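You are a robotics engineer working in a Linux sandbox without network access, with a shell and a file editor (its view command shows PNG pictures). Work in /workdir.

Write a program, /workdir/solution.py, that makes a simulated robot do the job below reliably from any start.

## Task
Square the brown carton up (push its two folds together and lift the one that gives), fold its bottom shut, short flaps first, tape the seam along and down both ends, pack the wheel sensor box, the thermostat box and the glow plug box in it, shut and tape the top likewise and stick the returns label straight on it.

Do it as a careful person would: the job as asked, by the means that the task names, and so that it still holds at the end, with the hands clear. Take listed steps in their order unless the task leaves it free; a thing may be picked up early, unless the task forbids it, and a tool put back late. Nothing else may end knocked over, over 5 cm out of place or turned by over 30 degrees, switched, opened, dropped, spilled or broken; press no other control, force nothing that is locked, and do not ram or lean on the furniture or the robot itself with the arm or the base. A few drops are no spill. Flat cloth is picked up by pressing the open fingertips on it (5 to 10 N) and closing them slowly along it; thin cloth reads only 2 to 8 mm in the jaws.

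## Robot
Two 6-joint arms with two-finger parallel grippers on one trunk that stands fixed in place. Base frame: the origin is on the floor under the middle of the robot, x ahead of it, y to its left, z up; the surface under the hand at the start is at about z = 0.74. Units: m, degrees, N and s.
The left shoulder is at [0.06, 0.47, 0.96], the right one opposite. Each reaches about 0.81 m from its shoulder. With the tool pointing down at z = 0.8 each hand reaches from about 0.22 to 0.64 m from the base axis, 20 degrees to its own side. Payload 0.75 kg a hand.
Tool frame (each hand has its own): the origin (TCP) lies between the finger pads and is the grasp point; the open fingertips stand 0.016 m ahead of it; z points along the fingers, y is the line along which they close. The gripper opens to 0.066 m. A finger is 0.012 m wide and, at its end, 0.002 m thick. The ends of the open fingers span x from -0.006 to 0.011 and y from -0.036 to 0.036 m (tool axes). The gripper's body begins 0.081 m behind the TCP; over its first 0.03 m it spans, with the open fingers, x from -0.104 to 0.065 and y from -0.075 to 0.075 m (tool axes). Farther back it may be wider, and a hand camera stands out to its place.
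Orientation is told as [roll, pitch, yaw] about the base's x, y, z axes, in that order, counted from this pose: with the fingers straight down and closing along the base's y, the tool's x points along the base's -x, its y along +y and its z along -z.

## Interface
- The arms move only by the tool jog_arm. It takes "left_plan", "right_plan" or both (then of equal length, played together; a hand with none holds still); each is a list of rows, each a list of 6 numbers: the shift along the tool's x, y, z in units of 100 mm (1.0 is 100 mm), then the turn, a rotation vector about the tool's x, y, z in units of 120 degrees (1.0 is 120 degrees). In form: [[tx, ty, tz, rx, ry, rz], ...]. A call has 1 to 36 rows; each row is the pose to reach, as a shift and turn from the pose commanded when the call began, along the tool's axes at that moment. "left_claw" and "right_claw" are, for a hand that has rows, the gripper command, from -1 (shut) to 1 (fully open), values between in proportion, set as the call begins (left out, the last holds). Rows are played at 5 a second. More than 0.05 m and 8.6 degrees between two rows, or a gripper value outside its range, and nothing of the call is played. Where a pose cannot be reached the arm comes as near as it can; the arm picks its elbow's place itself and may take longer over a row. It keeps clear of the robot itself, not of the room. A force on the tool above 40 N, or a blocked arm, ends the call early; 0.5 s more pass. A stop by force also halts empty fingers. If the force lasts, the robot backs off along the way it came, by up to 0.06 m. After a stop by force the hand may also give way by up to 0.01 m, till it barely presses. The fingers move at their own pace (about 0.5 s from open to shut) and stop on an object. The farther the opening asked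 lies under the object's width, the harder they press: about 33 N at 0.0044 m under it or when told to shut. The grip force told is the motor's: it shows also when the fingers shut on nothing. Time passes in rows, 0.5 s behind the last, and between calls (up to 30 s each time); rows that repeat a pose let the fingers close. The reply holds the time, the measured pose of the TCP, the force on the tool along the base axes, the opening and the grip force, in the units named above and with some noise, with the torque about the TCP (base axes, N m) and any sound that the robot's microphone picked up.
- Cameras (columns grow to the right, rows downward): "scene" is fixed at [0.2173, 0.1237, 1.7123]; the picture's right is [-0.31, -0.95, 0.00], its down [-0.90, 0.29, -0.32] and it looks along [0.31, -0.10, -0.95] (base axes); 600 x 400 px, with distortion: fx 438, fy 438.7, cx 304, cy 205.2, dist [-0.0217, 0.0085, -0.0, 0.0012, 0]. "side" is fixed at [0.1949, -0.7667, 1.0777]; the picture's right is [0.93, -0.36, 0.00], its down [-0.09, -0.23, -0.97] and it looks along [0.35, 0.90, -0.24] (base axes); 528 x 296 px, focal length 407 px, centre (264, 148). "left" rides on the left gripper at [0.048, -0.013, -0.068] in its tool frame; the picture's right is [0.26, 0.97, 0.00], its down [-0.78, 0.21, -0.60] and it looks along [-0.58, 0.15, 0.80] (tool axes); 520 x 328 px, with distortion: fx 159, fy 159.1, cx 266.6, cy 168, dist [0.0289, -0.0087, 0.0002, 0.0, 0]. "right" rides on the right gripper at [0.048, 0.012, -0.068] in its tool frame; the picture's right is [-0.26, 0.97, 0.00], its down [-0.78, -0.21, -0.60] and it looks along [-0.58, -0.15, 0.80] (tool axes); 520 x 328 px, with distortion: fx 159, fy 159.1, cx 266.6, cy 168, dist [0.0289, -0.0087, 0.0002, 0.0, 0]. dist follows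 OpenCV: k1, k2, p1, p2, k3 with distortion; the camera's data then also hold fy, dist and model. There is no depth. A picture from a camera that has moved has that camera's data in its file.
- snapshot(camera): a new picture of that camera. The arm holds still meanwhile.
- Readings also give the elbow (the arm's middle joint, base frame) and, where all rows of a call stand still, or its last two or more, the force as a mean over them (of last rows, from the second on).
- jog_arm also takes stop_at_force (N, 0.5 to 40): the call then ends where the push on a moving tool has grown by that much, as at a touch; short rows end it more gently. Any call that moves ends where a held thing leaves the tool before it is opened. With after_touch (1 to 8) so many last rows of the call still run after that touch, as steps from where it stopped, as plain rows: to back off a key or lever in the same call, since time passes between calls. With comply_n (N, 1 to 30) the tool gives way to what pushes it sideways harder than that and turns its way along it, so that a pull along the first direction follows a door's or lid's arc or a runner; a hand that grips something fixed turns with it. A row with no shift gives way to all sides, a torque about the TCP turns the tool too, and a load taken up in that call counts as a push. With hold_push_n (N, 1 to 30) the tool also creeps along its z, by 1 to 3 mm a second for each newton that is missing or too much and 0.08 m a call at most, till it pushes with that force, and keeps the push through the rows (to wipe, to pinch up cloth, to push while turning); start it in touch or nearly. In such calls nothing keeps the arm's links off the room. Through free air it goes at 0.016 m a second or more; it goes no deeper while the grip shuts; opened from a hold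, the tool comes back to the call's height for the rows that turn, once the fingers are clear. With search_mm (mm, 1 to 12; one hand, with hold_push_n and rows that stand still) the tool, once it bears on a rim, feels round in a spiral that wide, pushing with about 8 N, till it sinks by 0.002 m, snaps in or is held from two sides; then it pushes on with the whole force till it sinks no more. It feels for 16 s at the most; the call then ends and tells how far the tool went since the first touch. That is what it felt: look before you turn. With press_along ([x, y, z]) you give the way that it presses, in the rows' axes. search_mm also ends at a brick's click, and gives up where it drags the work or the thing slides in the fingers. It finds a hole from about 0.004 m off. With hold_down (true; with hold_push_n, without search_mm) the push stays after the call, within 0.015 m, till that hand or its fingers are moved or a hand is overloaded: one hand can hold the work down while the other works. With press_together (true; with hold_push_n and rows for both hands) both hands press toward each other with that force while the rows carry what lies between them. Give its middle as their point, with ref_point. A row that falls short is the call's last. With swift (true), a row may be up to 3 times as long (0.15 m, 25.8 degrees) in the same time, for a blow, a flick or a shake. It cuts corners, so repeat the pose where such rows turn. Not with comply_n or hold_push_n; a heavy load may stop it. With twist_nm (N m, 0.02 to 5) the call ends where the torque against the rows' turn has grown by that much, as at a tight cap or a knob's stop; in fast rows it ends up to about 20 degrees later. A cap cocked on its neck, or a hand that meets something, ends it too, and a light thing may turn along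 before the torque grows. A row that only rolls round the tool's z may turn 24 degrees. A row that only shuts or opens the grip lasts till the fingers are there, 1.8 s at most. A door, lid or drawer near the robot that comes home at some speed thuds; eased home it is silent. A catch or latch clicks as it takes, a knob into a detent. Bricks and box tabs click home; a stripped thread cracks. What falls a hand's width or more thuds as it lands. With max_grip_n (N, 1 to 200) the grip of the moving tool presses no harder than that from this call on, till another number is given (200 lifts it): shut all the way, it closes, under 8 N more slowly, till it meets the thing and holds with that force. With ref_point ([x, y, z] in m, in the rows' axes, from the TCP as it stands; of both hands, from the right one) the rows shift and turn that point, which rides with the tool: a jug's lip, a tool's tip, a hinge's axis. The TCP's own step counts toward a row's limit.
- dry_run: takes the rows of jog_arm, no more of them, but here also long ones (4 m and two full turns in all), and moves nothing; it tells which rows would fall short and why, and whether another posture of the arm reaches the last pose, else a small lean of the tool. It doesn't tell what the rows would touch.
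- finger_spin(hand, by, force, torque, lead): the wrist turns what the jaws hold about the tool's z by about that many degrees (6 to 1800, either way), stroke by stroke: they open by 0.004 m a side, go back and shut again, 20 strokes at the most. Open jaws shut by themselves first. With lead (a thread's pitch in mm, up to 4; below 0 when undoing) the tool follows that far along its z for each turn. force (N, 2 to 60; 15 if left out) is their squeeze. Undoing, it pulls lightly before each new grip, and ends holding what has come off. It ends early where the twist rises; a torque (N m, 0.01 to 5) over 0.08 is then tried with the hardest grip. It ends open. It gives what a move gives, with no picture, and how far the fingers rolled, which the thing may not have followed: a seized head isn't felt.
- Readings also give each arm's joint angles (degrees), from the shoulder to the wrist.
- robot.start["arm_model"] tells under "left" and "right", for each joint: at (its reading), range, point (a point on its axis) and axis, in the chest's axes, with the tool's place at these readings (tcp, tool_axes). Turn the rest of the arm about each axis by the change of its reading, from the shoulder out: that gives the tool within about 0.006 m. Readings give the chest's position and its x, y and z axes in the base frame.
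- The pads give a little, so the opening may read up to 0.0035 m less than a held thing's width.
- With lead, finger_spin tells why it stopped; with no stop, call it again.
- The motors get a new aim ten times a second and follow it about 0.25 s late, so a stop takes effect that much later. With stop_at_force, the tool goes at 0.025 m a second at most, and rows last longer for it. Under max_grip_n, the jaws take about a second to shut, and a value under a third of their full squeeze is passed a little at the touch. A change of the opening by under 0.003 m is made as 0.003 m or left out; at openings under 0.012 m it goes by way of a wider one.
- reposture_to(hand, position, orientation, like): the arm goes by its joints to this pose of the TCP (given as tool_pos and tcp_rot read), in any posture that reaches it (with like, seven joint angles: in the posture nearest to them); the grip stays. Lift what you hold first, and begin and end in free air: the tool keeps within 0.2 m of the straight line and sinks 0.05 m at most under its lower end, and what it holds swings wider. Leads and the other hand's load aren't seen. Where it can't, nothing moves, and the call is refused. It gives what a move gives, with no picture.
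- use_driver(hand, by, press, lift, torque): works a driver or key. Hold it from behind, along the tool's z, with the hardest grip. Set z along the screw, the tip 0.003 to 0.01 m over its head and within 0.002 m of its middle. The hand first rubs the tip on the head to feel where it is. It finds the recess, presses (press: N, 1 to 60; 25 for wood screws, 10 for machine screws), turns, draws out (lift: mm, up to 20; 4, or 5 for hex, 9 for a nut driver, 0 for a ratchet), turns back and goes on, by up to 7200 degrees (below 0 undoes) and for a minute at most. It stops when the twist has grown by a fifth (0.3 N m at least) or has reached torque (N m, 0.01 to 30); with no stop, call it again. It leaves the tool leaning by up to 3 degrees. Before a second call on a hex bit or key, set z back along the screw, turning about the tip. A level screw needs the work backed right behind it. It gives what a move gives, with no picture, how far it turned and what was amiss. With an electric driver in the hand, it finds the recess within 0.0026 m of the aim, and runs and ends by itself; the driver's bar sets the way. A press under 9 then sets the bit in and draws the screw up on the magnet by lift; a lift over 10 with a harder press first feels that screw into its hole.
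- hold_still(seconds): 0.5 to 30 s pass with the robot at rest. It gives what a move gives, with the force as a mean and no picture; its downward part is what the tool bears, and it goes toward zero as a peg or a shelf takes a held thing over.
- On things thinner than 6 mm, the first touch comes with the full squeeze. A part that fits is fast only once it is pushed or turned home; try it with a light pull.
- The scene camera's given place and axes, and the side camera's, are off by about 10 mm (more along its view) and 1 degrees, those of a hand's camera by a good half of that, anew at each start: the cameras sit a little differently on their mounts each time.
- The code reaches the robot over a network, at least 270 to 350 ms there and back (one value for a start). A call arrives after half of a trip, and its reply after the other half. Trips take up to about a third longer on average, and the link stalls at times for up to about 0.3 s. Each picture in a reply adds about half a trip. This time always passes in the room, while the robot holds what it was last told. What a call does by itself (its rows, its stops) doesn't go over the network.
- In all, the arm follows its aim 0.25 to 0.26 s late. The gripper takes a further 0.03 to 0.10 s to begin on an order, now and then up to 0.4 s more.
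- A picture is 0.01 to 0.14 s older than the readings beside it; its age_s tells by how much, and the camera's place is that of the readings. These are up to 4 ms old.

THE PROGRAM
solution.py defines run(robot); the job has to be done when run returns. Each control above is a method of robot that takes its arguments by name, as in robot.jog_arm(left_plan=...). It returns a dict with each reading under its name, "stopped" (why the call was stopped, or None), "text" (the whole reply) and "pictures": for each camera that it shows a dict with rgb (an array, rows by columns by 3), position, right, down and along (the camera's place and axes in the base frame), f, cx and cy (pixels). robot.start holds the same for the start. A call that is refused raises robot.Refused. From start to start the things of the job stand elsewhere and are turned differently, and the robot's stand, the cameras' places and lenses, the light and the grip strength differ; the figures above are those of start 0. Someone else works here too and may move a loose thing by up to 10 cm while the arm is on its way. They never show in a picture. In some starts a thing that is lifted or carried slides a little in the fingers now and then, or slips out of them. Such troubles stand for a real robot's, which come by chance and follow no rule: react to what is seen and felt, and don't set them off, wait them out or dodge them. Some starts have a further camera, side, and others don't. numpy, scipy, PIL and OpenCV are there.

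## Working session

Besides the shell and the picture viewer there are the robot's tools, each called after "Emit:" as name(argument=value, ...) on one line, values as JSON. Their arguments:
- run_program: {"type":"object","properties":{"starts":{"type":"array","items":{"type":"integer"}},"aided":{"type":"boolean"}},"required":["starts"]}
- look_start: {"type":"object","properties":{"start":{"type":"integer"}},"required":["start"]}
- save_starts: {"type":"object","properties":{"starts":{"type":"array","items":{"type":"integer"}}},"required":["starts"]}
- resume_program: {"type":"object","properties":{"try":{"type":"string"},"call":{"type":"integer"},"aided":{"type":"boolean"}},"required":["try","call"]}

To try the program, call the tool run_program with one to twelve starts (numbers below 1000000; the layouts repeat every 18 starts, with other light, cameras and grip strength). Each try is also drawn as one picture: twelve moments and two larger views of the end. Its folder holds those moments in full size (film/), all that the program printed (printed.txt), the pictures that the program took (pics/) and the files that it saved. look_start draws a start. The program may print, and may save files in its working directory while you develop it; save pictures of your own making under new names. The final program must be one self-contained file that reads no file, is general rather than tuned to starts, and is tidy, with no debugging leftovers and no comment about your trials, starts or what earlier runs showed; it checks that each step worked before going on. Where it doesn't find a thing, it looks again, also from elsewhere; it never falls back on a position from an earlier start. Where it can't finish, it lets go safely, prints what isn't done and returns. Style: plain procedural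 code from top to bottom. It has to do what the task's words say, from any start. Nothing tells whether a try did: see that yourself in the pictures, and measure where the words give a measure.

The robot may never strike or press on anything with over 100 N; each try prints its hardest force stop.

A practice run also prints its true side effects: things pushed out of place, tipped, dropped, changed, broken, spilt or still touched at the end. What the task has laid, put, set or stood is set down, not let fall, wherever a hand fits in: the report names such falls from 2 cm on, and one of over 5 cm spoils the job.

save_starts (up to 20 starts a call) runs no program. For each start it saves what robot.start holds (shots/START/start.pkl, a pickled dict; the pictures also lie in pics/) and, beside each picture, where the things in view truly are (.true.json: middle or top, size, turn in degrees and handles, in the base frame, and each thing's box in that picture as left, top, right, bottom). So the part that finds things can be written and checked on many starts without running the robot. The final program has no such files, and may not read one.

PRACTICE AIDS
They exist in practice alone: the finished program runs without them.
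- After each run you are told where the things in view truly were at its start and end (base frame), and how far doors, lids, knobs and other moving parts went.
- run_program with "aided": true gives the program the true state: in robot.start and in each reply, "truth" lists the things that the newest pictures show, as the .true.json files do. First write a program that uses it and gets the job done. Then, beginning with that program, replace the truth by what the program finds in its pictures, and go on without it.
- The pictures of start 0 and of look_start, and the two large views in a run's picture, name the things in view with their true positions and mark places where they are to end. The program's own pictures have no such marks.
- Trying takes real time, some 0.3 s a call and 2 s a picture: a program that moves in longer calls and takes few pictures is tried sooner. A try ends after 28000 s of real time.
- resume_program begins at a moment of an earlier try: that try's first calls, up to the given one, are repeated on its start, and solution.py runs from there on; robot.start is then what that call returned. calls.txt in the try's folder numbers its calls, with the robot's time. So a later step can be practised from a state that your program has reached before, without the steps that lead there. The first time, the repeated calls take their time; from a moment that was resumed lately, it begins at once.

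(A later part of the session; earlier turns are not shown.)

```bash
cd /workdir && cat src/0_geometry.py src/1_things.py src/2_arm.py
```

```text
"""Square up, tape, pack, shut and label a returns carton with two arms."""
from collections import namedtuple
from functools import cache, partial
from itertools import groupby, product
from types import SimpleNamespace

import cv2
import numpy as np
from scipy.ndimage import maximum_filter
from scipy.spatial.transform import Rotation

# ---------------------------------------------------------------- geometry
# Lengths are in m and angles in degrees. A pose is a pair (position, rotation matrix).

X, Y, Z = np.eye(3)
SIDE = {"left": 1, "right": -1}
DOWN = np.diag([-1.0, 1.0, -1.0])
BENCH = 0.74
norm = np.linalg.norm


class Trouble(Exception):
    """A step did not go as planned."""


def vec(*parts):
    return np.array(parts, float)


def unit(v):
    return v / norm(v, axis=-1, keepdims=True)


def sin(deg):
    return np.sin(np.radians(deg))


def cos(deg):
    return np.cos(np.radians(deg))


def heading(v):
    return np.degrees(np.arctan2(v[1], v[0]))


def wrap(deg, period=360):
    return (deg + period / 2) % period - period / 2


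def spin(axis, deg=1.0):
    return Rotation.from_rotvec(np.multiply.outer(deg, axis), degrees=True).as_matrix()


def turn_between(a, b):
    """The rotation vector, in the axes of a, that turns a into b."""
    return Rotation.from_matrix(a.T @ b).as_rotvec(degrees=True)


def alike(a, b, leeway=1.0):
    return norm(a[0] - b[0]) < 0.014 * leeway and norm(turn_between(a[1], b[1])) < 10 * leeway


def blend(a, b, share):
    return a[0] + (b[0] - a[0]) * share, a[1] @ spin(turn_between(a[1], b[1]), share)


def compose(a, b):
    """Pose b, given in the axes of pose a, in the axes that a is given in."""
    return a[0] + a[1] @ b[0], a[1] @ b[1]


def inverse(a):
    return -a[0] @ a[1], a[1].T


def shifted(pose, shift):
    return pose[0] + shift, pose[1]


def pointing(azimuth, dip, roll=0):
    """Tool axes with the fingers along an azimuth, dipped below level, and the camera under them."""
    return spin(Z, azimuth) @ spin(Y, dip - 90) @ DOWN @ spin(Z, roll)


def tip_at(point, axes, x=0.0, y=0.0):
    """The tool pose that puts the spot (x, y) of the fingertips' plane on a point."""
    return point - axes @ vec(x, y, 0.016), axes
# ---------------------------------------------------------------- the things
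# A thing is a list of blocks in its own axes. Its state holds its place, its roll, pitch and yaw,
# and the angles of its creases. The state of a held thing counts from the tool.

LONG, WIDE, TALL, FLAP, BOARD = 0.24, 0.17, 0.101, 0.086, 0.0037
END, FLANK = (LONG + BOARD) / 2, (WIDE + BOARD) / 2
LONG_HINGE, SHORT_HINGE = TALL / 2, TALL / 2 - 0.004
WALL, LID = END + BOARD / 2, LONG_HINGE + BOARD / 2
ROLLER = 0.012
BOXES = {"wheel sensor box": ("teal", vec(0.095, 0.052, 0.036)),
         "thermostat box": ("orange", vec(0.075, 0.055, 0.04)),
         "glow plug box": ("purple", vec(0.11, 0.046, 0.028))}
# Where a state holds what. Each end of the carton lists its two short flaps, then its two long ones.
PITCH, YAW, SHEAR = 4, 5, 6
FLAPS = {-1: [7, 8, 9, 10], 1: [11, 12, 13, 14]}

Block = namedtuple("Block", "middle half colour axes sides", defaults=(None, np.eye(3), 4))


def carton_blocks(state):
    """Eight flaps and four walls. The seam runs along y and the top faces z."""
    slant = vec(-sin(state[SHEAR]), -cos(state[SHEAR]), 0)
    sides = [(-s * slant, WIDE, s * Y * LONG / 2, SHORT_HINGE) for s in (1, -1)]
    sides += [(s * Y, LONG, s * slant * WIDE / 2, LONG_HINGE) for s in (-1, 1)]
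    walls, flaps = [], []
    for along, width, inside, hinge in sides:
        axes = np.c_[along, -Z, np.cross(Z, along)]
        walls.append(Block(inside + axes[:, 2] * BOARD / 2, vec(width / 2, hinge, BOARD / 2), "brown", axes))
    for end in FLAPS:
        for wall, angle in zip(walls, state[FLAPS[end]]):
            axes = wall.axes @ spin(X, end * angle)
            middle = wall.middle + end * (Z * wall.half[1] - axes[:, 1] * FLAP / 2)
            flaps.append(Block(middle, vec(wall.half[0] - 0.0025, FLAP / 2, BOARD / 2), "brown", axes))
    return flaps + walls


def gun_blocks(_):
    """Hub, roll, handle and roller. The roller is at the origin and the handle runs along x."""
    return [Block(vec(0.1025, 0.06, 0), vec(0.036, 0.036, 0.025), "red", sides=24),
            Block(vec(0.1025, 0.06, 0), vec(0.0543, 0.0543, 0.0238), "orange", sides=24),
            Block(vec(0.2265, 0.033, 0), vec(0.065, 0.0096, 0.0155), "red"),
            Block(vec(0.003, 0.006, 0), vec(0.017, 0.02, 0.029))]


def label_blocks(_):
    return [Block(vec(0, 0, 0), vec(0.057, 0.038, 0.0002), "white")]


def feeder_blocks(_):
    return [Block(vec(0, 0, 0), vec(0.058, 0.059, 0.036), "slate")]


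def leaflet_blocks(_):
    """The leaning board, from the middle of its lower edge."""
    axes = spin(Y, -60)
    return [Block(axes[:, 0] * 0.1515 + Z * 0.004, vec(0.1515, 0.2105, 0.001), "white", axes)]


def box_blocks(name, state):
    """A box; of one that lies in the carton, only its top, as its sides are in the dark there."""
    colour, size = BOXES[name]
    if state[2] - size[2] / 2 > BENCH + BOARD:
        return [Block(Z * size / 2, size / 2 * (1, 1, 0.01), colour)]
    return [Block(vec(0, 0, 0), size / 2, colour)]


SHAPES = {"carton": carton_blocks, "gun": gun_blocks, "label": label_blocks, "feeder": feeder_blocks,
          "leaflet": leaflet_blocks, **{name: partial(box_blocks, name) for name in BOXES}}


def thing(shape, *state):
    return SimpleNamespace(shape=shape, state=vec(*state), holder=None, home=None)


def pose_of(state):
    return state[:3].copy(), Rotation.from_euler("xyz", state[3:6], degrees=True).as_matrix()


def set_pose(state, pose):
    state[:6] = *pose[0], *Rotation.from_matrix(pose[1]).as_euler("xyz", degrees=True)


def resting_height(name, state):
    """How high a thing's origin is when, turned as in a state, it has its lowest corner on the bench."""
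    up = pose_of(state)[1][2]
    return BENCH - min(block.middle @ up - abs(up @ block.axes) @ block.half for block in SHAPES[name](state))


def on_bench(name, state):
    state = vec(*state)
    state[2] = resting_height(name, state)
    return state


things = {}
job = SimpleNamespace(placed=[], failures=0)
# ---------------------------------------------------------------- the arms

LINKS = np.array([[0, 0, 0], [0.05955, 0, 0.3], [0, 0, 0.3], [0, 0, 0], [0, 0, 0], [0, 0, 0.1997]])
ROWS = 36
LOW = vec(-175, -104, 2, -175, -105, -175)
HIGH = vec(175, 70, 160, 175, 126, 175)
LEVERS = vec(1.5, 1.5, 1.2, 0.8, 1, 0.8)
# Balls (x, y, z, radius) in tool axes that cover the hand's body and one shut finger.
BODY = np.array([[-0.08, 0, -0.112, 0.033], [-0.045, 0, -0.12, 0.028], [0.048, 0, -0.08, 0.026],
                 [0, 0.033, -0.108, 0.03], [0, -0.033, -0.108, 0.03], [0, 0, -0.148, 0.042],
                 [0, 0, -0.197, 0.036]])
FINGER = np.array([[0, 0.002, 0.01, 0.005], [0.003, 0.005, -0.01, 0.009],
                   [0.008, 0.01, -0.035, 0.015], [0.008, 0.019, -0.066, 0.025]])

arm = {hand: SimpleNamespace(
    q=None,                  # the joint readings that the last move was meant to give
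    aim=None,                # the commanded pose
    lag=np.zeros(6),         # on which side of its friction each joint rests, -1 to 1
    fix=np.zeros(12),        # offsets of the joints, and shift (mm) and turn of the camera
    weight=0.0,              # of what is held, N
    held=np.zeros((0, 4)),   # balls that cover what is held, the first at its middle
) for hand in SIDE}
link = SimpleNamespace(robot=None, now={}, heard="")
FIXTURES = {"bench": Block(vec(0.7, 0, BENCH - 0.1), vec(0.53, 1, 0.1)),
            "trunk": Block(vec(0, 0, 0.5), vec(0.178, 0.7, 0.338)),
            "rack": Block(vec(0, 0.9, 1), vec(0.5, 0.3, 1))}


def call(control, **arguments):
    reply = getattr(link.robot, control)(**arguments)
    link.now.update(reply)
    link.heard += "".join(line for line in reply["text"].splitlines() if line.startswith("heard"))
    return reply


def shoulder(hand):
    return vec(0.06, 0.47 * SIDE[hand], 0.96)


def chain(hand, q):
    """The joints' points and the TCP, the joints' axes, and the tool's axes, for one or many postures."""
    roll = -SIDE[hand] * Z
    points, axes, frame = [shoulder(hand) + 0 * q[..., :3]], [], np.eye(3)
    for i, axis in enumerate((roll, Y, Y, roll, Y, roll)):
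        frame = frame @ spin(axis, q[..., i])
        axes.append(frame @ axis)
        points.append(points[-1] + frame @ LINKS[i])
    return points, axes, frame


def tool(hand, q):
    points, _, frame = chain(hand, q)
    return points[-1], frame


def postures(hand, pose):
    """The two postures that give a tool pose, or none."""
    wrist = pose[0] - pose[1] @ LINKS[5] - shoulder(hand)
    span, upper, fore = norm(wrist), norm(LINKS[1]), norm(LINKS[2])
    if span >= upper + fore:
        return []
    crook = np.degrees(np.arctan2(LINKS[1, 0], LINKS[1, 2]))
    elbow = np.degrees(np.arccos((span**2 - upper**2 - fore**2) / (2 * upper * fore))) + crook
    lean = np.degrees(np.arccos(wrist[2] / span)
                      - np.arccos((span**2 + upper**2 - fore**2) / (2 * upper * span))) - crook
    m = (spin(Z, heading(wrist)) @ spin(Y, lean + elbow)).T @ pose[1]
    a, b, c = heading(m[:, 2]), np.degrees(np.arccos(min(m[2, 2], 1))), heading(m[2] * [-1, 1, 0])
    s = -SIDE[hand]
    return [vec(s * heading(wrist), lean, elbow, s * wrap(a + k), b * cos(k), s * wrap(c + k)) for k in (0, 180)]


def posture_near(hand, pose, q):
    found = [q + wrap(other - q) for other in postures(hand, pose)]
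    if not found:
        raise Trouble(f"a pose is out of the {hand} hand's reach")
    return min(found, key=lambda other: abs(other - q).sum())


def read_pose(hand):
    angles = link.now[hand + "_tcp_rot"]
    return vec(*link.now[hand + "_tool_pos"]), Rotation.from_euler("xyz", angles, degrees=True).as_matrix() @ DOWN


def read_joints(hand):
    """The joint readings, refined by the finer reading of the tool's pose."""
    coarse = np.delete(link.now[hand + "_joint angles"], 2)
    return posture_near(hand, read_pose(hand), coarse) if postures(hand, read_pose(hand)) else coarse


def opening(hand):
    return link.now[hand + "_opening"]


def actual(hand):
    """Where the tool is."""
    return tool(hand, read_joints(hand) + arm[hand].fix[:6])


def meant_joints(hand):
    return arm[hand].q + arm[hand].fix[:6]


def meant(hand, shift=0):
    """Where the tool was last sent, or a pose shifted from there."""
    position, axes = tool(hand, meant_joints(hand))
    return position + shift, axes


def aim_for(hand, q, lag):
    """The pose to command so that the soft joints, with their sag and friction, come to read q."""
    points, axes, frame = chain(hand, q)
    weights = [(1, 7.8, (points[1] + points[2]) / 2), (2, 7.8, (points[2] + points[3]) / 2),
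               (4, 9.8, points[4] + frame[:, 2] * 0.08)]
    weights += [(5, arm[hand].weight, points[6] + frame @ ball[:3]) for ball in arm[hand].held[:1]]
    torque = vec(*[sum(weight * np.cross(axes[j], middle - points[j])[2]
                       for last, weight, middle in weights if j <= last) for j in range(6)])
    sag = torque * vec(0, 0.18, 0.08, 0.5, 0.35, 0.5)
    friction = vec(0.19, 0.54, 0.14, 0.2, 0.25, 0.2) + abs(torque) * vec(0, 0.075, 0.075, 0.1, 0.15, 0)
    return tool(hand, q + sag + lag * friction)


def settle(hand):
    """Take the readings of a hand that hangs free as the start of its next move."""
    arm[hand].q = read_joints(hand)
    arm[hand].aim = aim_for(hand, arm[hand].q, arm[hand].lag)


def follow(paths, **options):
    """Play lists of postures, one for each hand, as rows."""
    rows = {hand: [(arm[hand].q, arm[hand].lag, arm[hand].aim)] for hand in paths}
    for step in zip(*paths.values()):
        ends, parts = {}, 1
        for hand, q in zip(paths, step):
            q = q - arm[hand].fix[:6]
            before, lag, aim = rows[hand][-1]
            lag = np.clip(lag + (q - before) / 0.08, -1, 1)
            end = aim_for(hand, q, lag)
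            ends[hand] = q, lag, aim, end
            parts = max(parts, 1 + int(max(norm(end[0] - aim[0]) / 0.049, norm(turn_between(aim[1], end[1])) / 8.5)))
        for hand, (q, lag, aim, end) in ends.items():
            rows[hand] += [(q, lag, blend(aim, end, (k + 1) / parts)) for k in range(parts)]
    for first in range(1, max(map(len, rows.values())), ROWS):
        for hand in paths:
            origin, frame = arm[hand].aim
            batch = rows[hand][first:first + ROWS]
            options[hand + "_plan"] = [np.r_[(position - origin) @ frame * 10, turn_between(frame, axes) / 120].tolist()
                                       for _, _, (position, axes) in batch]
        reply = call("jog_arm", **options)
        if reply["stopped"] or "out of reach" in reply["text"]:
            for hand in paths:
                settle(hand)
            raise Trouble(reply["stopped"] or "a move fell short")
        for hand in paths:
            arm[hand].q, arm[hand].lag, arm[hand].aim = rows[hand][first:first + ROWS][-1]


def swing(hand, path):
    """Follow postures with one arm. Rows cannot take the wrist through straight, so there it goes by its joints."""
    path = [q for q in path[:-1] if abs(q - arm[hand].fix[:6])[4] > 4] + [path[-1]]
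    for side, part in groupby(path, key=lambda q: q[4] > arm[hand].fix[4]):
        part = list(part)
        if side != (arm[hand].q[4] > 0):
            q = part[0] - arm[hand].fix[:6]
            position, axes = aim_for(hand, q, arm[hand].lag)
            call("reposture_to", hand=hand, position=position.tolist(), like=np.insert(q, 2, 0).tolist(),
                 orientation=Rotation.from_matrix(axes @ DOWN).as_euler("xyz", degrees=True).tolist())
            arm[hand].q, arm[hand].aim = q, (position, axes)
        follow({hand: part})


def claw(width):
    return float(np.clip(width / 0.033 - 1, -1, 1))


def move(ways, step=0.02, turn=6, pause=0, free=False, jaws=None, **options):
    """Take one hand or both along straight lines through a pose or a list of poses.

    With free, the hands are known to end in free air. jaws is the opening to set.
    """
    paths = {hand: [meant_joints(hand)] for hand in ways}
    for stage in zip(*[way if isinstance(way, list) else [way] for way in ways.values()]):
        legs = {hand: (tool(hand, paths[hand][-1]), pose) for hand, pose in zip(ways, stage)}
        count = 1 + int(max(max(norm(b[0] - a[0]) / step, norm(turn_between(a[1], b[1])) / turn)
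                            for a, b in legs.values()))
        for (hand, (a, b)), k in product(legs.items(), range(count)):
            paths[hand].append(posture_near(hand, blend(a, b, (k + 1) / count), paths[hand][-1]))
    if jaws is not None:
        options.update({hand + "_claw": claw(jaws) for hand in ways})
    follow({hand: path[1:] + path[-1:] * pause for hand, path in paths.items()}, **options)
    if free:
        for hand in ways:
            settle(hand)


def balls(hand, q, jaws=None):
    """Middles and radii of balls that cover the forearm, the hand and its load, for many postures."""
    finger = FINGER + vec(0, (opening(hand) if jaws is None else jaws) / 2, 0, 0)
    local = np.vstack([BODY, finger, finger * [1, -1, 1, 1], arm[hand].held])
    points, _, frames = chain(hand, q)
    forearm = np.stack([points[3] + (points[2] - points[3]) * k / 6 for k in range(1, 7)], axis=1)
    middles = points[6][:, None] + np.einsum("nij,kj->nki", frames, local[:, :3])
    return np.concatenate([middles, forearm], axis=1), np.r_[local[:, 3], [0.032] * 6]


def place(name, joints=None):
    """The pose of a thing; of a held one, with its arm at these joint readings or else where it was sent."""
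    pose, hand = pose_of(things[name].state), things[name].holder
    if hand is None:
        return pose
    return compose(tool(hand, (joints[hand] if joints else arm[hand].q) + arm[hand].fix[:6]), pose)


def blocks(name, joints=None):
    """The blocks of a thing or fixture in the base frame."""
    if name in FIXTURES:
        return [FIXTURES[name]]
    position, axes = place(name, joints)
    return [block._replace(middle=position + axes @ block.middle, axes=axes @ block.axes)
            for block in things[name].shape(things[name].state)]


def distance(points, block):
    beyond = abs((points - block.middle) @ block.axes) - block.half
    return norm(np.maximum(beyond, 0), axis=-1) + np.minimum(beyond.max(axis=-1), 0)


def gaps(hand, q, jaws=None, ignore=()):
    """For many postures, the gap to each block around and to the other arm."""
    middles, radii = balls(hand, q, jaws)
    around = [*FIXTURES, *[name for name in things if not things[name].holder]]
    found = [distance(middles, block) for name in around if name not in ignore for block in blocks(name)]
    found.append(norm(middles - shoulder(hand) + Z * 0.04, axis=2) - 0.11)
    for other in SIDE:
        if other != hand and other not in ignore:
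            theirs, sizes = balls(other, meant_joints(other)[None])
            found.append((norm(middles[:, :, None] - theirs, axis=3) - sizes).min(axis=2) - 0.012)
    return (np.array(found) - radii).min(axis=2).T


def postures_along(hand, poses, start):
    path = [start]
    for pose in poses:
        path.append(posture_near(hand, pose, path[-1]))
    return np.array(path[1:])


def best_posture(hand, poses, jaws=None, ignore=()):
    """The posture from which a hand best gets through some poses, and the room it has (below 0: none)."""
    dense = poses[:1] + [blend(a, b, k / 3) for a, b in zip(poses, poses[1:]) for k in (1, 2, 3)]
    found = [(None, -np.inf)]
    if all(postures(hand, pose) for pose in dense):
        for start in sorted(postures(hand, poses[0]), key=lambda q: norm(q - arm[hand].q)):
            path = postures_along(hand, dense, start)
            read = path - arm[hand].fix[:6]
            spare = min((read - LOW).min() - 4, (HIGH - read).min() - 4, read[:, 2].min() - 22,
                        (read[:, 4] * np.sign(start[4])).min() - 5, (path[:, 4] * np.sign(start[4])).min() - 5)
            if spare > 0:
                found.append((start, min(0.012, spare / 400, gaps(hand, path, jaws, ignore).min())))
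    return max(found, key=lambda pair: pair[1])


def room(hand, poses, jaws=None, touching=("carton",)):
    """How much room a hand has along some poses, apart from what it is meant to touch."""
    return best_posture(hand, poses, jaws, ("bench", *touching, *SIDE))[1]


def roomiest(hand, ways, jaws=None, touching=("carton",)):
    """The first of some ways that leaves a hand enough room, or else the best of them."""
    return max(ways, key=lambda way: min(room(hand, way, jaws, touching), 0.008))


def between_postures(a, b, step):
    """Postures from a to b. Where the wrist passes through straight, it alone moves."""
    stops = [a, b]
    if a[4] * b[4] < 0:
        straight = a + (b - a) * a[4] / (a[4] - b[4])
        stops[1:1] = [straight + np.eye(6)[4] * np.clip(end[4], -8, 8) for end in (a, b)]
    return np.vstack([np.linspace(a, b, 2 + int(norm((b - a) * LEVERS) / step))[1:]
                      for a, b in zip(stops, stops[1:])])


def route(hand, start, end):
    """Postures through which an arm gets from start to end clear of everything: two trees grow till they meet."""
    least = np.minimum(0.02, gaps(hand, np.array([start, end])).min(axis=0) - 0.002)

    def clear(a, b):
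        return (gaps(hand, between_postures(a, b, 2.5)) > least).all()

    def nearest(tree, q):
        return min(tree, key=lambda branch: norm((branch[-1] - q) * LEVERS))

    def cut_corners(path):
        path = np.vstack([path[0], *[np.linspace(a, b, 6)[1:] for a, b in zip(path, path[1:])]])
        kept = [0]
        while kept[-1] < len(path) - 1:
            ahead = (k for k in range(len(path) - 1, kept[-1], -1) if clear(path[kept[-1]], path[k]))
            kept.append(next((k for k in ahead if abs(path[k][4]) > 12 or k == len(path) - 1), kept[-1] // 5 * 5 + 5))
        return path[kept]

    if clear(start, end):
        return [start, end]
    dice, trees, found = np.random.default_rng(int(link.now["time_s"])), ([[start]], [[end]]), []
    for count in range(2400):
        own, other = trees[count % 2], trees[1 - count % 2]
        aim = start + dice.uniform(-0.3, 1.3, 1).clip(0, 1) * (end - start)
        aim += dice.normal([0, -8, -3, 0, 0, 0], 12) * dice.uniform(1, 1.5 + count / 300)
        branch = nearest(own, aim)
        via = branch[-1] + (aim - branch[-1]) * min(1, dice.choice((8, 20, 60)) / norm(aim - branch[-1]))
        via = via.clip(LOW + [8, 8, 23, 8, 8, 8], HIGH - 6)
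        if max(via[4] * np.sign([start[4], end[4]])) > 12 and clear(branch[-1], via):
            own.append(branch + [via])
            if clear(via, nearest(other, via)[-1]):
                found.append(cut_corners(cut_corners(nearest(trees[1], via) + nearest(trees[0], via)[::-1])[::-1]))
        if len(found) > 8 - count / 50 and found:
            return min(found, key=lambda path: norm(np.diff(path, axis=0) * LEVERS, axis=1).sum())
    raise Trouble(f"the {hand} arm finds no clear way")


def withdraw(hand):
    """Take a hand that is close to something straight away from it."""
    position, axes = meant(hand)
    now = gaps(hand, meant_joints(hand)[None])[0]
    if now.min() > 0.015:
        return
    found = []
    for direction in (Z, -axes[:, 2], Z - axes[:, 2], *(spin(Z, np.arange(0, 360, 45)) @ vec(1, 0, 0.5))):
        way = [(position + unit(direction) * far, axes) for far in (0.005, 0.01, 0.02, 0.035, 0.05)]
        if postures(hand, way[-1]):
            path = postures_along(hand, way, meant_joints(hand))
            after = gaps(hand, path)
            worse = np.minimum(after - np.minimum(now, 0.005), 0).min()
            found.append((((path > LOW + 3) & (path < HIGH - 3)).all(), after[-1].min() + 5 * worse, way[-1]))
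    move({hand: max(found, key=lambda option: option[:2])[2]}, step=0.008, free=True)


def travel(hand, end):
    """Bring an arm through free air to a posture, more slowly with a load."""
    if abs(meant_joints(hand) - end).max() > 10:
        withdraw(hand)
    stops = route(hand, meant_joints(hand), end)
    swing(hand, np.vstack([between_postures(a, b, 45 / (5 + arm[hand].weight)) for a, b in zip(stops, stops[1:])]))
    settle(hand)
    if abs(meant_joints(hand) - end).max() > 45:
        raise Trouble(f"the {hand} arm took another posture")


def set_jaws(hands, width, pause=3, **options):
    move({hand: meant(hand) for hand in hands}, jaws=width, pause=pause, **options)


def grip(hands, force, least, most):
    """Shut the jaws, and open them again unless they stop on something of the expected width."""
    before = min(map(opening, hands))
    set_jaws(hands, 0, pause=9, max_grip_n=force)
    for hand in hands:
        if not least <= opening(hand) <= most:
            set_jaws(hands, before)
            raise Trouble(f"the {hand} hand got no proper grip")


def begin_way(hand, poses, jaws=None, touching=("carton",)):
    """Bring a hand to the first of some poses, in a posture that serves for them all."""
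    end, space = best_posture(hand, poses, jaws, ("bench", *touching, *SIDE))
    if space < -0.004:
        raise Trouble(f"the {hand} hand has no room or reach for its work")
    if jaws is not None and abs(jaws - opening(hand)) > 0.003:
        withdraw(hand)
        set_jaws([hand], jaws, pause=2, max_grip_n=200)
    travel(hand, end)


def rest(hand):
    """Park a hand beside its shoulder, out of the scene camera's view of the bench."""
    pose = vec(0.24, 0.47 * SIDE[hand], 1.0), pointing(0, 85)
    if not alike(meant(hand), pose):
        begin_way(hand, [pose])


def hold(hand, name, weight):
    """Note that a thing now rides with a hand."""
    state = things[name].state
    things[name].home, things[name].holder, arm[hand].weight = pose_of(state), hand, weight
    set_pose(state, compose(inverse(actual(hand)), pose_of(state)))
    position, axes = pose_of(state)
    cover = []
    for block in things[name].shape(state):
        radius, longest = np.median(block.half), block.half.argmax()
        ends = np.linspace(-1, 1, 1 + 2 * int(block.half.max() / radius / 1.3)) * (block.half.max() - 0.8 * radius)
        cover += [np.r_[position + axes @ (block.middle + block.axes[:, longest] * end), radius * 1.1]
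                  for end in sorted(ends * (len(ends) > 1), key=abs)]
    arm[hand].held = np.array(cover)


def unhold(name):
    """Note that a thing no longer rides with its hand."""
    hand = things[name].holder
    set_pose(things[name].state, place(name))
    things[name].holder, arm[hand].weight, arm[hand].held = None, 0.0, np.zeros((0, 4))
```

```bash
cd /workdir && cat src/6_seal.py
```

```text
# ---------------------------------------------------------------- folding and taping

GUN_GRIP = vec(0.182, 0.033, 0.007), spin(Z, 180)


def at_carton(spot, axes, x=0.0):
    """The tool pose with the fingertips at a spot, all in the carton's level axes."""
    return compose(level_frame(things["carton"].state), tip_at(spot, axes, x))


def fingertips(hand):
    """Where a hand's fingertips are, in the carton's level axes."""
    position, axes = compose(inverse(level_frame(things["carton"].state)), actual(hand))
    return position + axes @ vec(0.006, 0, 0.016)


def beside_flap(hinge, angle, radius, gap):
    """A spot outside a flap that is folded in by an angle."""
    out = unit(hinge * [1, 1, 0])
    return hinge + (Z * cos(angle) - out * sin(angle)) * radius + (out * cos(angle) + Z * sin(angle)) * gap


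def fold_short_flaps():
    """Fold both short flaps far in and hold them there, so that they spring back only to level."""
    def push(hand, angle, gap=0.002):
        spot = beside_flap(vec(0, END * SIDE[hand], SHORT_HINGE), angle, np.interp(angle, (90, 135), (0.06, 0.04)), gap)
        axes = pointing(-90 if hand == "left" else 60, np.interp(angle, (0, 90, 150), (55, 60, 75)))
        return at_carton(spot + X * 0.015 * (hand == "right"), axes, np.interp(angle, (30, 60), (-0.006, 0.006)))

    def plan():
        return {hand: [push(hand, 0, 0.03)] + [push(hand, angle) for angle in range(0, 161, 5)] for hand in SIDE}

    seek("carton")
    to_work()
    move(approach("carton", plan, 0, BOXES))
    call("hold_still", seconds=12)
    move({hand: [push(hand, angle) for angle in range(150, 49, -10)] + [push(hand, 40, 0.06)] for hand in SIDE}, free=True)
    state, flaps = things["carton"].state, upper_flaps()[:2]
    state[flaps] = 93
    scan_flaps(look("carton", SIDE), flaps)
    if state[flaps].min() < 84:
        raise Trouble("a short flap springs up again")


def fold_long_flaps():
    """Fold both long flaps shut, the nearer one ahead, so that the open left hand ends up holding down both."""
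    def push(hand, angle, gap=0.0):
        gap += np.interp(angle, (0, 90), (0.002, -0.003))
        if hand == "left":
            spot = beside_flap(vec(FLANK, 0, LONG_HINGE), angle, 0.063, gap) + vec(-0.024, 0.07, 0)
            return at_carton(spot - X * np.interp(angle, (40, 80), (0, slide)), pointing(-90, 50), 0.006)
        spot = beside_flap(vec(-FLANK, 0, LONG_HINGE), np.interp(angle, (0, 20, 55), (0, 20, 90)),
                           np.interp(angle, (30, 55), (0.063, 0.04)), gap + 0.004)
        return at_carton(spot + Y * 0.07, pointing(0, 45))

    def plan():
        return {hand: [shifted(push(hand, 0, 0.02), Z * 0.05), push(hand, 0, 0.02)]
                + [push(hand, angle) for angle in range(0, 91, 5)] for hand in SIDE}

    state = things["carton"].state
    # An empty carton slides a little before its unbroken creases give.
    slide = 0.012 if state[PITCH] == 180 and state[upper_flaps()[2:]].max() < 20 else 0
    set_jaws(["left"], 0.048)
    set_jaws(["right"], 0)
    move(approach("carton", plan, None))
    state[upper_flaps()] = 90
    move({"left": push("left", 90, -0.007)}, step=0.004)
    move({"right": [push("right", 90, 0.02), push("right", 20, 0.05)]}, step=0.01, free=True)
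    look("carton", SIDE)
    across, _, height = fingertips("left")
    if abs(across) > 0.02 or height > LID + 0.009:
        raise Trouble("the long flaps do not lie shut under the left hand")


def raising_path(gun, lean=0):
    """Postures that grip the lying gun and tip it up on its roller, the wrist bending in the arm's own plane."""
    start, axes = compose(gun, GUN_GRIP)
    across = unit(np.cross(Z, start - shoulder("right")))
    foot = (vec(0, 0, 0.029) - GUN_GRIP[0]) @ GUN_GRIP[1]
    way = []
    for angle in np.linspace(lean, 74, 13):
        turned = spin(across, -angle) @ axes @ spin(Z, min(35, 0.65 * angle))
        position = gun[0] + Z * (0.011 * sin(angle) - 0.029) - turned @ foot
        way.append((position - across * (across @ (position - start)), turned))
    way += [shifted(way[-1], Z * height) for height in (0.01, 0.02, 0.04, 0.06, 0.08, 0.1)]
    return postures_along("right", way, posture_near("right", way[0], vec(0, 30, 70, 0, 80, 0)))


def gun_way(gun, lean=0):
    """The way down to the lying gun's handle, with the hand leaning toward the robot."""
    position, axes = compose(gun, GUN_GRIP)
    axes = spin(gun[1][:, 0], -lean) @ axes
    return [(position - axes[:, 2] * 0.05, axes), (position, axes)]


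def take_gun():
    def plan():
        return {"right": roomiest("right", [gun_way(place("gun"), lean) for lean in range(0, 41, 8)], 0.05, ["gun"])}

    way = approach("gun", plan, 0.05)["right"]
    move({"right": way}, step=0.008)
    grip(["right"], 200, 0.017, 0.034)
    hold("right", "gun", 3)
    set_pose(things["gun"].state, inverse(GUN_GRIP))
    path = raising_path(things["gun"].home, norm(turn_between(way[1][1], gun_way(things["gun"].home)[1][1])))
    swing("right", path[:13])
    arm["right"].weight = 5
    swing("right", path[13:])
    settle("right")


def put_gun_back():
    """Lay the gun where it lay, or as near to there as the upright hand reaches."""
    homes = [shifted(things["gun"].home, -X * nearer) for nearer in np.arange(0, 0.15, 0.005)]
    home = max(homes, key=lambda home: room("right", gun_way(home), 0.05) > 0)
    path = raising_path(home)
    travel("right", path[-1])
    swing("right", path[:11:-1])
    arm["right"].weight = 3
    swing("right", path[11::-1])
    unhold("gun")
    set_pose(things["gun"].state, home)
    set_jaws(["right"], 0.045)
    move({"right": meant("right", Z * 0.06)}, free=True)
    look("gun", ["right"])


def roller_pose(y, z, facing, pitch, gap=0.0, force=0.0, pry=0.0):
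    """The tool pose that has the gun's roller at a gap from, or pressing on, a spot along the seam or under it.

    facing is the way that the carton faces there, pitch that of the handle, both about the axis across the seam.
    To press on an end wall, the hand twists further by pry, as the handle first levers the jaws apart.
    """
    normal, handle = vec(0, sin(facing), cos(facing)), vec(0, cos(pitch), sin(pitch))
    roller = vec(0, y, LID + z) + normal * (ROLLER + gap)
    position, axes = compose((roller, np.c_[handle, np.cross(X, handle), X]), inverse(pose_of(things["gun"].state)))
    give = normal * force * vec(0, 0.0014, 0.001)
    twist = np.cross(roller - position, normal * force) * 5 + X * pry * normal[1]
    return compose(level_frame(things["carton"].state), (position - give, spin(-twist) @ axes))


def guide_roller(*stops, free=False):
    move({"right": [roller_pose(*stop) for stop in stops]}, step=0.006, turn=2.5, free=free)


def start_tape(tail):
    """Press the tape's end on the right wall, harder if need be, till it unwinds. Give the twist that this took."""
    first = np.interp(link.now["right_finger_force"], (22, 33, 43), (17, 8, 4))
    for pry in first + vec(0, 4, 8):
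        look_in_hand("gun", ("scene", "left"))
        guide_roller((-WALL, -0.02, -90, 95, 0.02), (-WALL, -tail - 0.004, -90, 95, 0.015), (-WALL, -tail, -90, 95, 0.009), free=True)
        link.heard = ""
        guide_roller(*[(-WALL, z, -90, 95, 0, 5, pry) for z in (-tail, 0.03 - tail)])
        if "rip" in link.heard:
            return pry
        guide_roller((-WALL, 0.03 - tail, -90, 95, 0.02), free=True)
    raise Trouble("the tape does not take hold")


def cut_tape(tail, pry):
    """Tip the gun against the left wall till its blade cuts the tape, and take it away."""
    link.heard = ""
    for pitch in (40, 50, 57, 64, 71):
        if "snap" not in link.heard:
            guide_roller((WALL, -tail, 90, pitch, 0, 5, pry))
    guide_roller((WALL, -tail, 90, 55, 0.04))
    guide_roller((WALL, 0.05, 90, 50, 0.04), (-0.02, 0.05, 90, 75), free=True)


def draw_tape(tail):
    """Roll tape up the right end, along the seam and down the left end, and cut it there."""
    def steadying_pose(height):
        return at_carton(vec(0.07, 0.06, LID + height), pointing(-152, 48), 0.006)

    begin_way("right", [roller_pose(-WALL, 0.03, -90, 95, 0.03), roller_pose(-WALL, -tail, -90, 95, 0.015)])
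    look("carton", ["left"])
    pry = start_tape(tail)
    guide_roller((-WALL, 0, -90, 95, 0, 5, pry), (-WALL, 0.004, -80, 92, 0.003), free=True)
    look_in_hand("gun", ("scene", "left"))
    guide_roller((-WALL, 0.003, -75, 92, 0.003), (-WALL, 0, -40, 88, 0.005), (0.012 - WALL, 0, 0, 85, 0.004),
                 (0.014 - WALL, 0, 0, 85, 0, 15), (-0.03, 0, 0, 80, 0, 15))
    move({"left": meant("left", Z * 0.03)}, free=True)
    move({"left": steadying_pose(0.02)}, jaws=0)
    move({"left": steadying_pose(-0.012)}, step=0.005)
    guide_roller((WALL, 0, 0, 78, 0, 15))
    guide_roller((WALL, 0, 45, 75), (WALL, 0, 60, 70, 0.004), free=True)
    look_in_hand("gun", ["scene"])
    guide_roller((WALL, 0, 80, 60, 0.004), (WALL, -0.012, 90, 30, 0.004))
    guide_roller(*[(WALL, z, 90, 30, 0, 6, 0.8 * pry) for z in (-0.012, -tail)])
    cut_tape(tail, 0.8 * pry)
    move({"left": meant("left", Z * 0.04)}, free=True)


def tape_share(views, start, end, facing):
    """The share of a line on the carton, given in its level axes, that is redder than the card to its sides."""
    middle, axes = level_frame(things["carton"].state)
    spots = np.linspace(start, end, 20)[:, None] + np.outer([-0.014, -0.01, 0.01, 0.014, -0.039, -0.035, 0.035, 0.039], X)
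    points, taped = middle + spots @ axes.T, np.zeros(len(spots), bool)
    for view in views:
        lab = sample(view.lab, project(view, points))
        redness, uncovered = lab[..., 1] / (lab[..., 0] + 16), lab[..., 2] > 6
        card = redness[:, 4:][uncovered[:, 4:]]
        if card.size > 10 and (eye(view)[0] - points[0, 0]) @ axes @ facing > 0.02:
            taped |= (redness * uncovered)[:, :4].mean(axis=1) > np.median(card) + 0.15
    return taped.mean()


def seam_share(views):
    return tape_share(views, (0, 0.01 - WALL, LID), (0, WALL - 0.01, LID), Z)


def check_tape():
    """Look at the seam and at both ends."""
    for hand, side in SIDE.items():
        ways = [[at_carton(vec(0, 0.155 * side, 0.05), pointing(-90 * side - turn, dip))]
                for turn, dip in product((0, 15, -15), (80, 65, 95))]
        begin_way(hand, roomiest(hand, ways, 0.066, ()), 0.066, ())
    views = look("carton", SIDE)
    ends = [tape_share(views, (0, s * WALL, LID - 0.008), (0, s * WALL, LID - 0.035), s * Y) for s in (1, -1)]
    if min(seam_share(views), *ends) < 0.9:
        raise Trouble("the tape does not lie all along the seam and down both ends")


def seal():
    """Shut the long flaps of the carton's upper end and tape them."""
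    state, flaps = things["carton"].state, upper_flaps()[2:]
    if job.failures:
        clear_away()
        seek("gun")
        guesses = np.tile(state, (3, 1))
        guesses[:, flaps] = [0], [52], [90]
        seek("carton", list(guesses))
        views = [snapshot("scene")]
        if seam_share(views) > 0.3:
            state[flaps] = 90
        else:
            state[flaps] = 40
            scan_flaps(views, flaps)
        to_work()
    fold_long_flaps()
    take_gun()
    draw_tape(0.058 if state[PITCH] == 180 else 0.047)
    put_gun_back()
    check_tape()
```

```bash
cd /workdir && cat src/7_pack.py src/8_job.py
```

```text
# ---------------------------------------------------------------- packing

FLOOR = BENCH + 2 * BOARD
# The boxes lie side by side along the seam: at the near wall, at the far wall, and the last between them.
SLOTS = dict(zip(BOXES, (-1, 1, 0)))


def box_opening(name):
    return min(BOXES[name][1][1] + 0.016, 0.066)


def picking_way(name):
    """The best way to come down on a box, and the room that it has."""
    state, height = things[name].state, BOXES[name][1][2] / 2 + (-0.004 if SLOTS[name] else 0.003)
    poses = [(state[:3] + Z * height, pointing(state[YAW] + turn, 70)) for turn in (0, 180)]
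    ways = [[shifted(pose, Z * 0.055), pose] for pose in poses]
    return max([(way, room("left", way, box_opening(name), [name])) for way in ways], key=lambda pair: pair[1])


def freeing_shift(name):
    """The shortest shift that brings a box to where the hand has reach and room to take it."""
    state, own = things[name].state, blocks(name)[0]
    rim = own.middle + (np.array(list(product(np.linspace(-1, 1, 7), (-1, 0, 1), [0]))) * own.half) @ own.axes.T
    others = [block for other in things if other != name for block in blocks(other)]
    for far, turn in product((0.03, 0.06, 0.09, 0.13, 0.18), range(0, 360, 30)):
        shift = spin(Z, state[YAW] + turn) @ X * far
        clear = np.min([distance(rim + np.linspace(0 * X, shift, 9)[:, None], block).min(axis=1) for block in others], axis=0)
        state[:3] = own.middle + shift
        good = clear.min() > min(clear[0] - 0.001, 0.005) and state[0] > min(own.middle[0], 0.37) and picking_way(name)[1] > 0.008
        state[:3] = own.middle
        if good:
            return shift
    raise Trouble(f"there is no way to get at the {name}")


def drag_box(name):
    state = things[name].state

    def plan():
        shift = freeing_shift(name)
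        spot = state[:3] + Z * BOXES[name][1][2] / 2 - unit(shift) * 0.006
        ways = [dragging_way("left", spot, spot + shift, pointing(heading(spot - shoulder("left")) + turn, dip))
                for turn, dip in product((0, 30, -30), (60, 80, 50, 40))]
        return {"left": roomiest("left", ways, 0.015, [name])}

    ways = approach(name, plan, 0.015)
    if picking_way(name)[1] < 0.001:
        move(ways, step=0.008, free=True)
        state[:3] += ways["left"][-1][0] - ways["left"][0][0]


def take_box(name):
    for _ in range(5):
        way, space = picking_way(name)
        if space < 0.001:
            drag_box(name)
        else:
            begin_way("left", way, box_opening(name), [name])
        look(name, ["left"])
        way, space = picking_way(name)
        if space > -0.001 and alike(way[0], meant("left")):
            move({"left": way}, step=0.008, jaws=box_opening(name))
            grip(["left"], 14, BOXES[name][1][1] - 0.006, BOXES[name][1][1] + 0.004)
            hold("left", name, 1)
            move({"left": shifted(way[0], Z * 0.02)}, free=True)
            return
    raise Trouble(f"the {name} cannot be taken")


def entering_way(hand, pose):
    """The way into the open carton, down to a pose."""
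    home = unit((shoulder(hand) - pose[0]) * [1, 1, 0])
    return [shifted(pose, Z * (BENCH + height - pose[0][2]) + home * back) for height, back in ((0.25, 0.05), (0.16, 0))] + [pose]


def in_carton(name):
    """The corners of a box, in the carton's level axes."""
    position, axes = compose(inverse(level_frame(things["carton"].state)), place(name))
    return position + (list(product((-0.5, 0.5), repeat=3)) * BOXES[name][1]) @ axes.T


def middle_gap():
    """From where to where, across the carton, the first two boxes leave room for the third."""
    near, far, _ = BOXES
    return vec(in_carton(near)[:, 0].max(), in_carton(far)[:, 0].min())


def look_inside(names):
    """Look straight down into the carton and find some boxes on its floor."""
    rest("right")
    ways = [[at_carton(vec(0, 0.05, 0.17), pointing(-90, 70, roll))] for roll in (160, -160, 145, -145)]
    begin_way("left", roomiest("left", ways, 0.066, ()), 0.066, ())
    views = look("carton", ["left"])[1:]
    middle, axes = level_frame(things["carton"].state)
    for name in names:
        x, y, _ = middle + axes[:, 0] * SLOTS[name] * 0.05
        guess = vec(x, y, FLOOR + BOXES[name][1][2] / 2, 0, 0, heading(axes[:, 1]))
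        if not locate(views, name, [guess], (0.05, 0.05, 30), 0.33):
            raise Trouble(f"the {name} is not seen in the carton")


def work_inside(hand, spots, dips, roll, lean):
    """Take the shut fingertips through some spots in the carton, leaning so that the hand stays in its middle."""
    def way_at(dip):
        poses = [at_carton(vec(x, y, z), spin(Y, np.clip(-550 * x, -lean, lean)) @ pointing(-90, dip + 200 * y, roll), 0.006)
                 for x, y, z in spots]
        return entering_way(hand, poses[0]) + poses[1:-1] + entering_way(hand, poses[-1])[::-1]

    rest("right" if hand == "left" else "left")
    way = roomiest(hand, map(way_at, dips), 0, ("carton", *BOXES))
    begin_way(hand, way, 0, ("carton", *BOXES))
    move({hand: way[:3]}, step=0.015, free=True)
    move({hand: way[2:-2]}, step=0.006, turn=4)
    move({hand: way[-2:]}, free=True)
    look_inside(job.placed)


def spread_boxes(width):
    """Push the two packed boxes to the long walls, each near both its ends."""
    look_inside(job.placed)
    for beyond in (0.001, 0.004, 0.008):
        if np.diff(middle_gap()) > width + 0.009:
            return
        spots = [(middle_gap().mean(), 0)]
        for name, along in zip(np.repeat(job.placed, 2), (-0.024, 0.016, 0.012, -0.02)):
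            x, y = SLOTS[name] * (WIDE / 2 - BOXES[name][1][1] + beyond), in_carton(name)[:, 1].mean() + along
            spots += [(x / 3, y), (x, y), (x / 3, y)]
        work_inside("left", [(x, y, -0.028) for x, y in spots + [(0, 0)]], (68, 64, 60), roll=0, lean=20)
    if np.diff(middle_gap()) < width + 0.004:
        raise Trouble("there is no room for the last box")


def centre_boxes():
    """Draw the boxes by their ends to the middle of the seam, clear of where the short flaps swing."""
    def overhang(name):
        corners = in_carton(name)
        swept = np.sqrt(FLAP**2 - (SHORT_HINGE - corners[:, 2].max())**2)
        return abs(corners[:, 1]).max() + swept - END - 0.002 * job.failures

    if job.failures:
        look_inside(BOXES)
    for beyond, name in product((0.001, 0.002, 0.004), BOXES):
        if overhang(name) > -0.003:
            x, y, z = in_carton(name).mean(axis=0).clip(-0.039, 0.039)
            end = np.sign(y) * (BOXES[name][1][0] / 2 + 0.016 - beyond)
            start = end + y + np.sign(y) * 0.007
            down = [(0, np.sign(y) * 0.045, 0.012), (x, start, 0.012), (x, start, z + 0.004)]
            work_inside("right", [*down, (x, end, z + 0.004), *down[::-1]], vec(92, 95, 98) + 4 * np.sign(y),
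                        roll=180 * (y < 0), lean=14)
    if max(map(overhang, BOXES)) > 0:
        raise Trouble("a box lies in the way of the short flaps")


def put_in(name):
    """Set the held box down in its slot. Near a wall it is tilted, so that the hand clears the flap."""
    state, size, side = things[name].state, BOXES[name][1], SLOTS[name]

    def plan():
        middle, axes = level_frame(things["carton"].state)
        spot = middle * [1, 1, 0] + axes @ vec(across + sin(17 * side) * (size[2] / 2 - 0.004), 0.006 if side < 0 else 0.001, 0)
        spot[2] = FLOOR + lift + (size[2] * cos(17 * side) + size[1] * abs(sin(17 * side))) / 2
        poses = [compose((spot, axes @ spin(Y, -17 * side) @ spin(Z, turn)), inverse(pose_of(state))) for turn in (90, -90)]
        return {"left": entering_way("left", min(poses, key=lambda pose: pose[1][:, 2] @ axes[:, 1]))}

    across, lift, play = (0.028 * side, 0.002, 0.01) if side else (middle_gap().mean(), 0.01, 0.006)
    approach("carton", plan, None, BOXES)
    look_in_hand(name)
    way = plan()["left"]
    move({"left": way}, step=0.012)
    if actual("left")[0][2] > way[-1][0][2] + 0.009:
        move({"left": way[1::-1]}, step=0.012, free=True)
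        raise Trouble(f"the {name} does not get down to the carton's floor")
    unhold(name)
    set_jaws(["left"], size[1] + play)
    move({"left": way[1::-1]}, step=0.012, free=True)


def pack(name):
    state = things[name].state
    if not things[name].holder:
        seek("carton")
        to_work()
        rest("right")
        seek(name, [on_bench(name, [*state[:2], 0, 0, 0, state[YAW]])])
        if (abs(in_carton(name).mean(axis=0)[:2]) > (FLANK, END)).any():
            if not SLOTS[name]:
                spread_boxes(BOXES[name][1][1])
            take_box(name)
    if things[name].holder:
        put_in(name)
    look_inside([*job.placed, name])
    job.placed.append(name)


# ---------------------------------------------------------------- the label

def take_label():
    """Pinch the label where it sticks out of the feeder, and draw it off."""
    def plan():
        ways = []
        for azimuth in (90, 100, 70, 50):
            out = max(-0.03 * cos(azimuth), 0.016 * cos(azimuth)) + 0.002 * job.failures
            pose = vec(-0.047 - out, -0.032, 0), pointing(azimuth, 12, 90)
            shifts = [vec(-0.004, -0.04, 0.004), vec(0, -0.012, 0), 0 * X, vec(-0.004, 0, 0.004), vec(0, 0, 0.04), vec(0.04, 0, 0.11)]
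            ways.append([compose(place("label"), shifted(pose, shift)) for shift in shifts])
        return {"right": roomiest("right", ways, 0.03, ("label", "feeder"))}

    way = approach("label", plan, 0.03, ["feeder"])["right"]
    move({"right": way[:2]}, step=0.008, free=True)
    move({"right": way[2]}, step=0.005)
    grip(["right"], 200, -1, 0.004)
    hold("right", "label", 0)
    move({"right": way[3:]}, step=0.008, free=True)


def lay_label():
    """Lay the label on the nearer top flap, along the seam, and pin it there while the right fingers slide off it."""
    def lay(height, aside=0.0):
        pose = vec(-0.042 - aside, -min(height, 0.04)**2 / 0.22, LID + height), spin(Z, -90)
        return compose(compose(level_frame(things["carton"].state), pose), pinch)

    def plan():
        spots = [(0.07, 0.03, 0.06), (-0.04, -0.035, 0.03), (-0.04, -0.035, -0.012), (-0.04, -0.035, 0.012),
                 (-0.04, 0, 0.015), (-0.04, 0, -0.012), (-0.04, 0, 0.03)]
        ways = [[at_carton(Z * LID + spot, pointing(azimuth, 52), 0.006) for spot in spots] for azimuth in range(-135, -100, 10)]
        return {"right": [lay(0.1), lay(0.011)], "left": roomiest("left", ways, 0)}

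    pinch = inverse(pose_of(things["label"].state))
    set_jaws(["left"], 0)
    pinning = approach("carton", plan, None)["left"]
    move({"right": lay(0.06)}, free=True)
    move({"right": [lay(height) for height in (0.04, 0.03, 0.02, 0.011)]}, step=0.004)
    unhold("label")
    job.placed.append("label")
    move({"left": pinning[:-1]}, step=0.008)
    move({"right": lay(0.015)}, jaws=0.013, pause=3)
    move({"right": [lay(0.015, 0.04), lay(0.05, 0.08)]}, step=0.004, free=True)
    move({"left": pinning[-1]}, step=0.008, free=True)
    rest("right")


def label_on_lid():
    middle, axes = level_frame(things["carton"].state)
    return vec(*middle + axes @ vec(-0.042, 0, LID), 0, 0, heading(-axes[:, 1]))


def stick_label():
    """Bring the label to the carton and press it on all over."""
    def plan():
        spots = [(-0.05, 0.05), *product(np.linspace(-0.05, 0.05, 7), (0.012, -0.01, 0.012)), (0.05, 0.07)]
        return {"left": [at_carton(vec(-0.042, y, LID + height), pointing(-90, 55), 0.006) for y, height in spots]}

    label = things["label"]
    if not label.holder:
        clear_away()
        seek("carton")
        seek("label", label.home and [vec(*label.home[0], 0, 0, heading(label.home[1][:, 0])), label_on_lid()])
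        if label.state[2] < label_on_lid()[2] - 0.01:
            take_label()
    if label.holder:
        lay_label()
    label.state[:] = label_on_lid()
    move(approach("carton", plan, 0.03, ["label"]), step=0.008, free=True)
    set_jaws(["left"], 0.066)
    look("carton", ["left"])
    look("label", ["left"], [label_on_lid()])
    if abs(wrap(label.state[YAW] - label_on_lid()[YAW], 180)) > 5:
        print("The label is stuck on, but askew.")
# ---------------------------------------------------------------- the job

def turned_states(*pitches):
    state = things["carton"].state
    return [on_bench("carton", [*state[:PITCH], pitch, *state[YAW:]]) for pitch in pitches]


def stand_bottom_up():
    seek("carton", turned_states(90, 180))
    stand_up(180)


def turn_over():
    seek("carton", turned_states(180, 270, 360))
    if things["carton"].state[PITCH] == 180:
        lay_down()
    stand_up(360)


def clear_away():
    for hand in SIDE:
        rest(hand)


TRIES = 4
STEPS = [("finding the things", survey),
         ("squaring the carton", square_up),
         ("standing it bottom up", stand_bottom_up),
         ("folding the bottom's short flaps", fold_short_flaps),
         ("shutting and taping the bottom", seal),
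         ("turning the carton over", turn_over),
         *[(f"packing the {name}", partial(pack, name)) for name in BOXES],
         ("centring the boxes", centre_boxes),
         ("folding the top's short flaps", fold_short_flaps),
         ("shutting and taping the top", seal),
         ("sticking the label on", stick_label),
         ("taking the hands clear", clear_away)]


def back_off():
    """After trouble, note what the hands have lost, take the empty ones away and put the gun back."""
    for name, held in things.items():
        if held.holder and name != "label" and opening(held.holder) < 0.01:
            unhold(name)
            held.state[2:YAW] = AREAS[name][0][2:YAW]
    for hand in SIDE:
        if not len(arm[hand].held):
            withdraw(hand)
    if "gun" in things and things["gun"].holder:
        put_gun_back()


def put_back(name):
    """Set a held box or the label down where it was taken."""
    hand = things[name].holder
    pose = compose(things[name].home, inverse(pose_of(things[name].state)))
    way = [shifted(pose, Z * 0.06), pose]
    begin_way(hand, way, None, ["feeder"])
    move({hand: way}, step=0.008)
    unhold(name)
    set_jaws([hand], opening(hand) + 0.016)
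    move({hand: way[0]}, free=True)


def attempt(title, action):
    """Do something, and tell whether it worked."""
    try:
        action()
    except (Trouble, link.robot.Refused) as trouble:
        print(f"Trouble while {title}: {trouble}.")
        return False
    return True


def work_through(steps):
    for index, (title, step) in enumerate(steps):
        for job.failures in range(TRIES):
            if attempt(title, step):
                break
            if not attempt("backing off", back_off):
                attempt("backing off", back_off)
        else:
            for name in [name for name in things if things[name].holder]:
                attempt(f"putting the {name} back", put_gun_back if name == "gun" else partial(put_back, name))
            attempt("taking the hands clear", clear_away)
            print("Not done:", ", ".join(title for title, _ in steps[index:]))
            return
    print("The carton is packed, taped and labelled.")


def run(robot):
    link.robot = robot
    link.now.update(robot.start)
    for hand in SIDE:
        settle(hand)
    work_through(STEPS)
```

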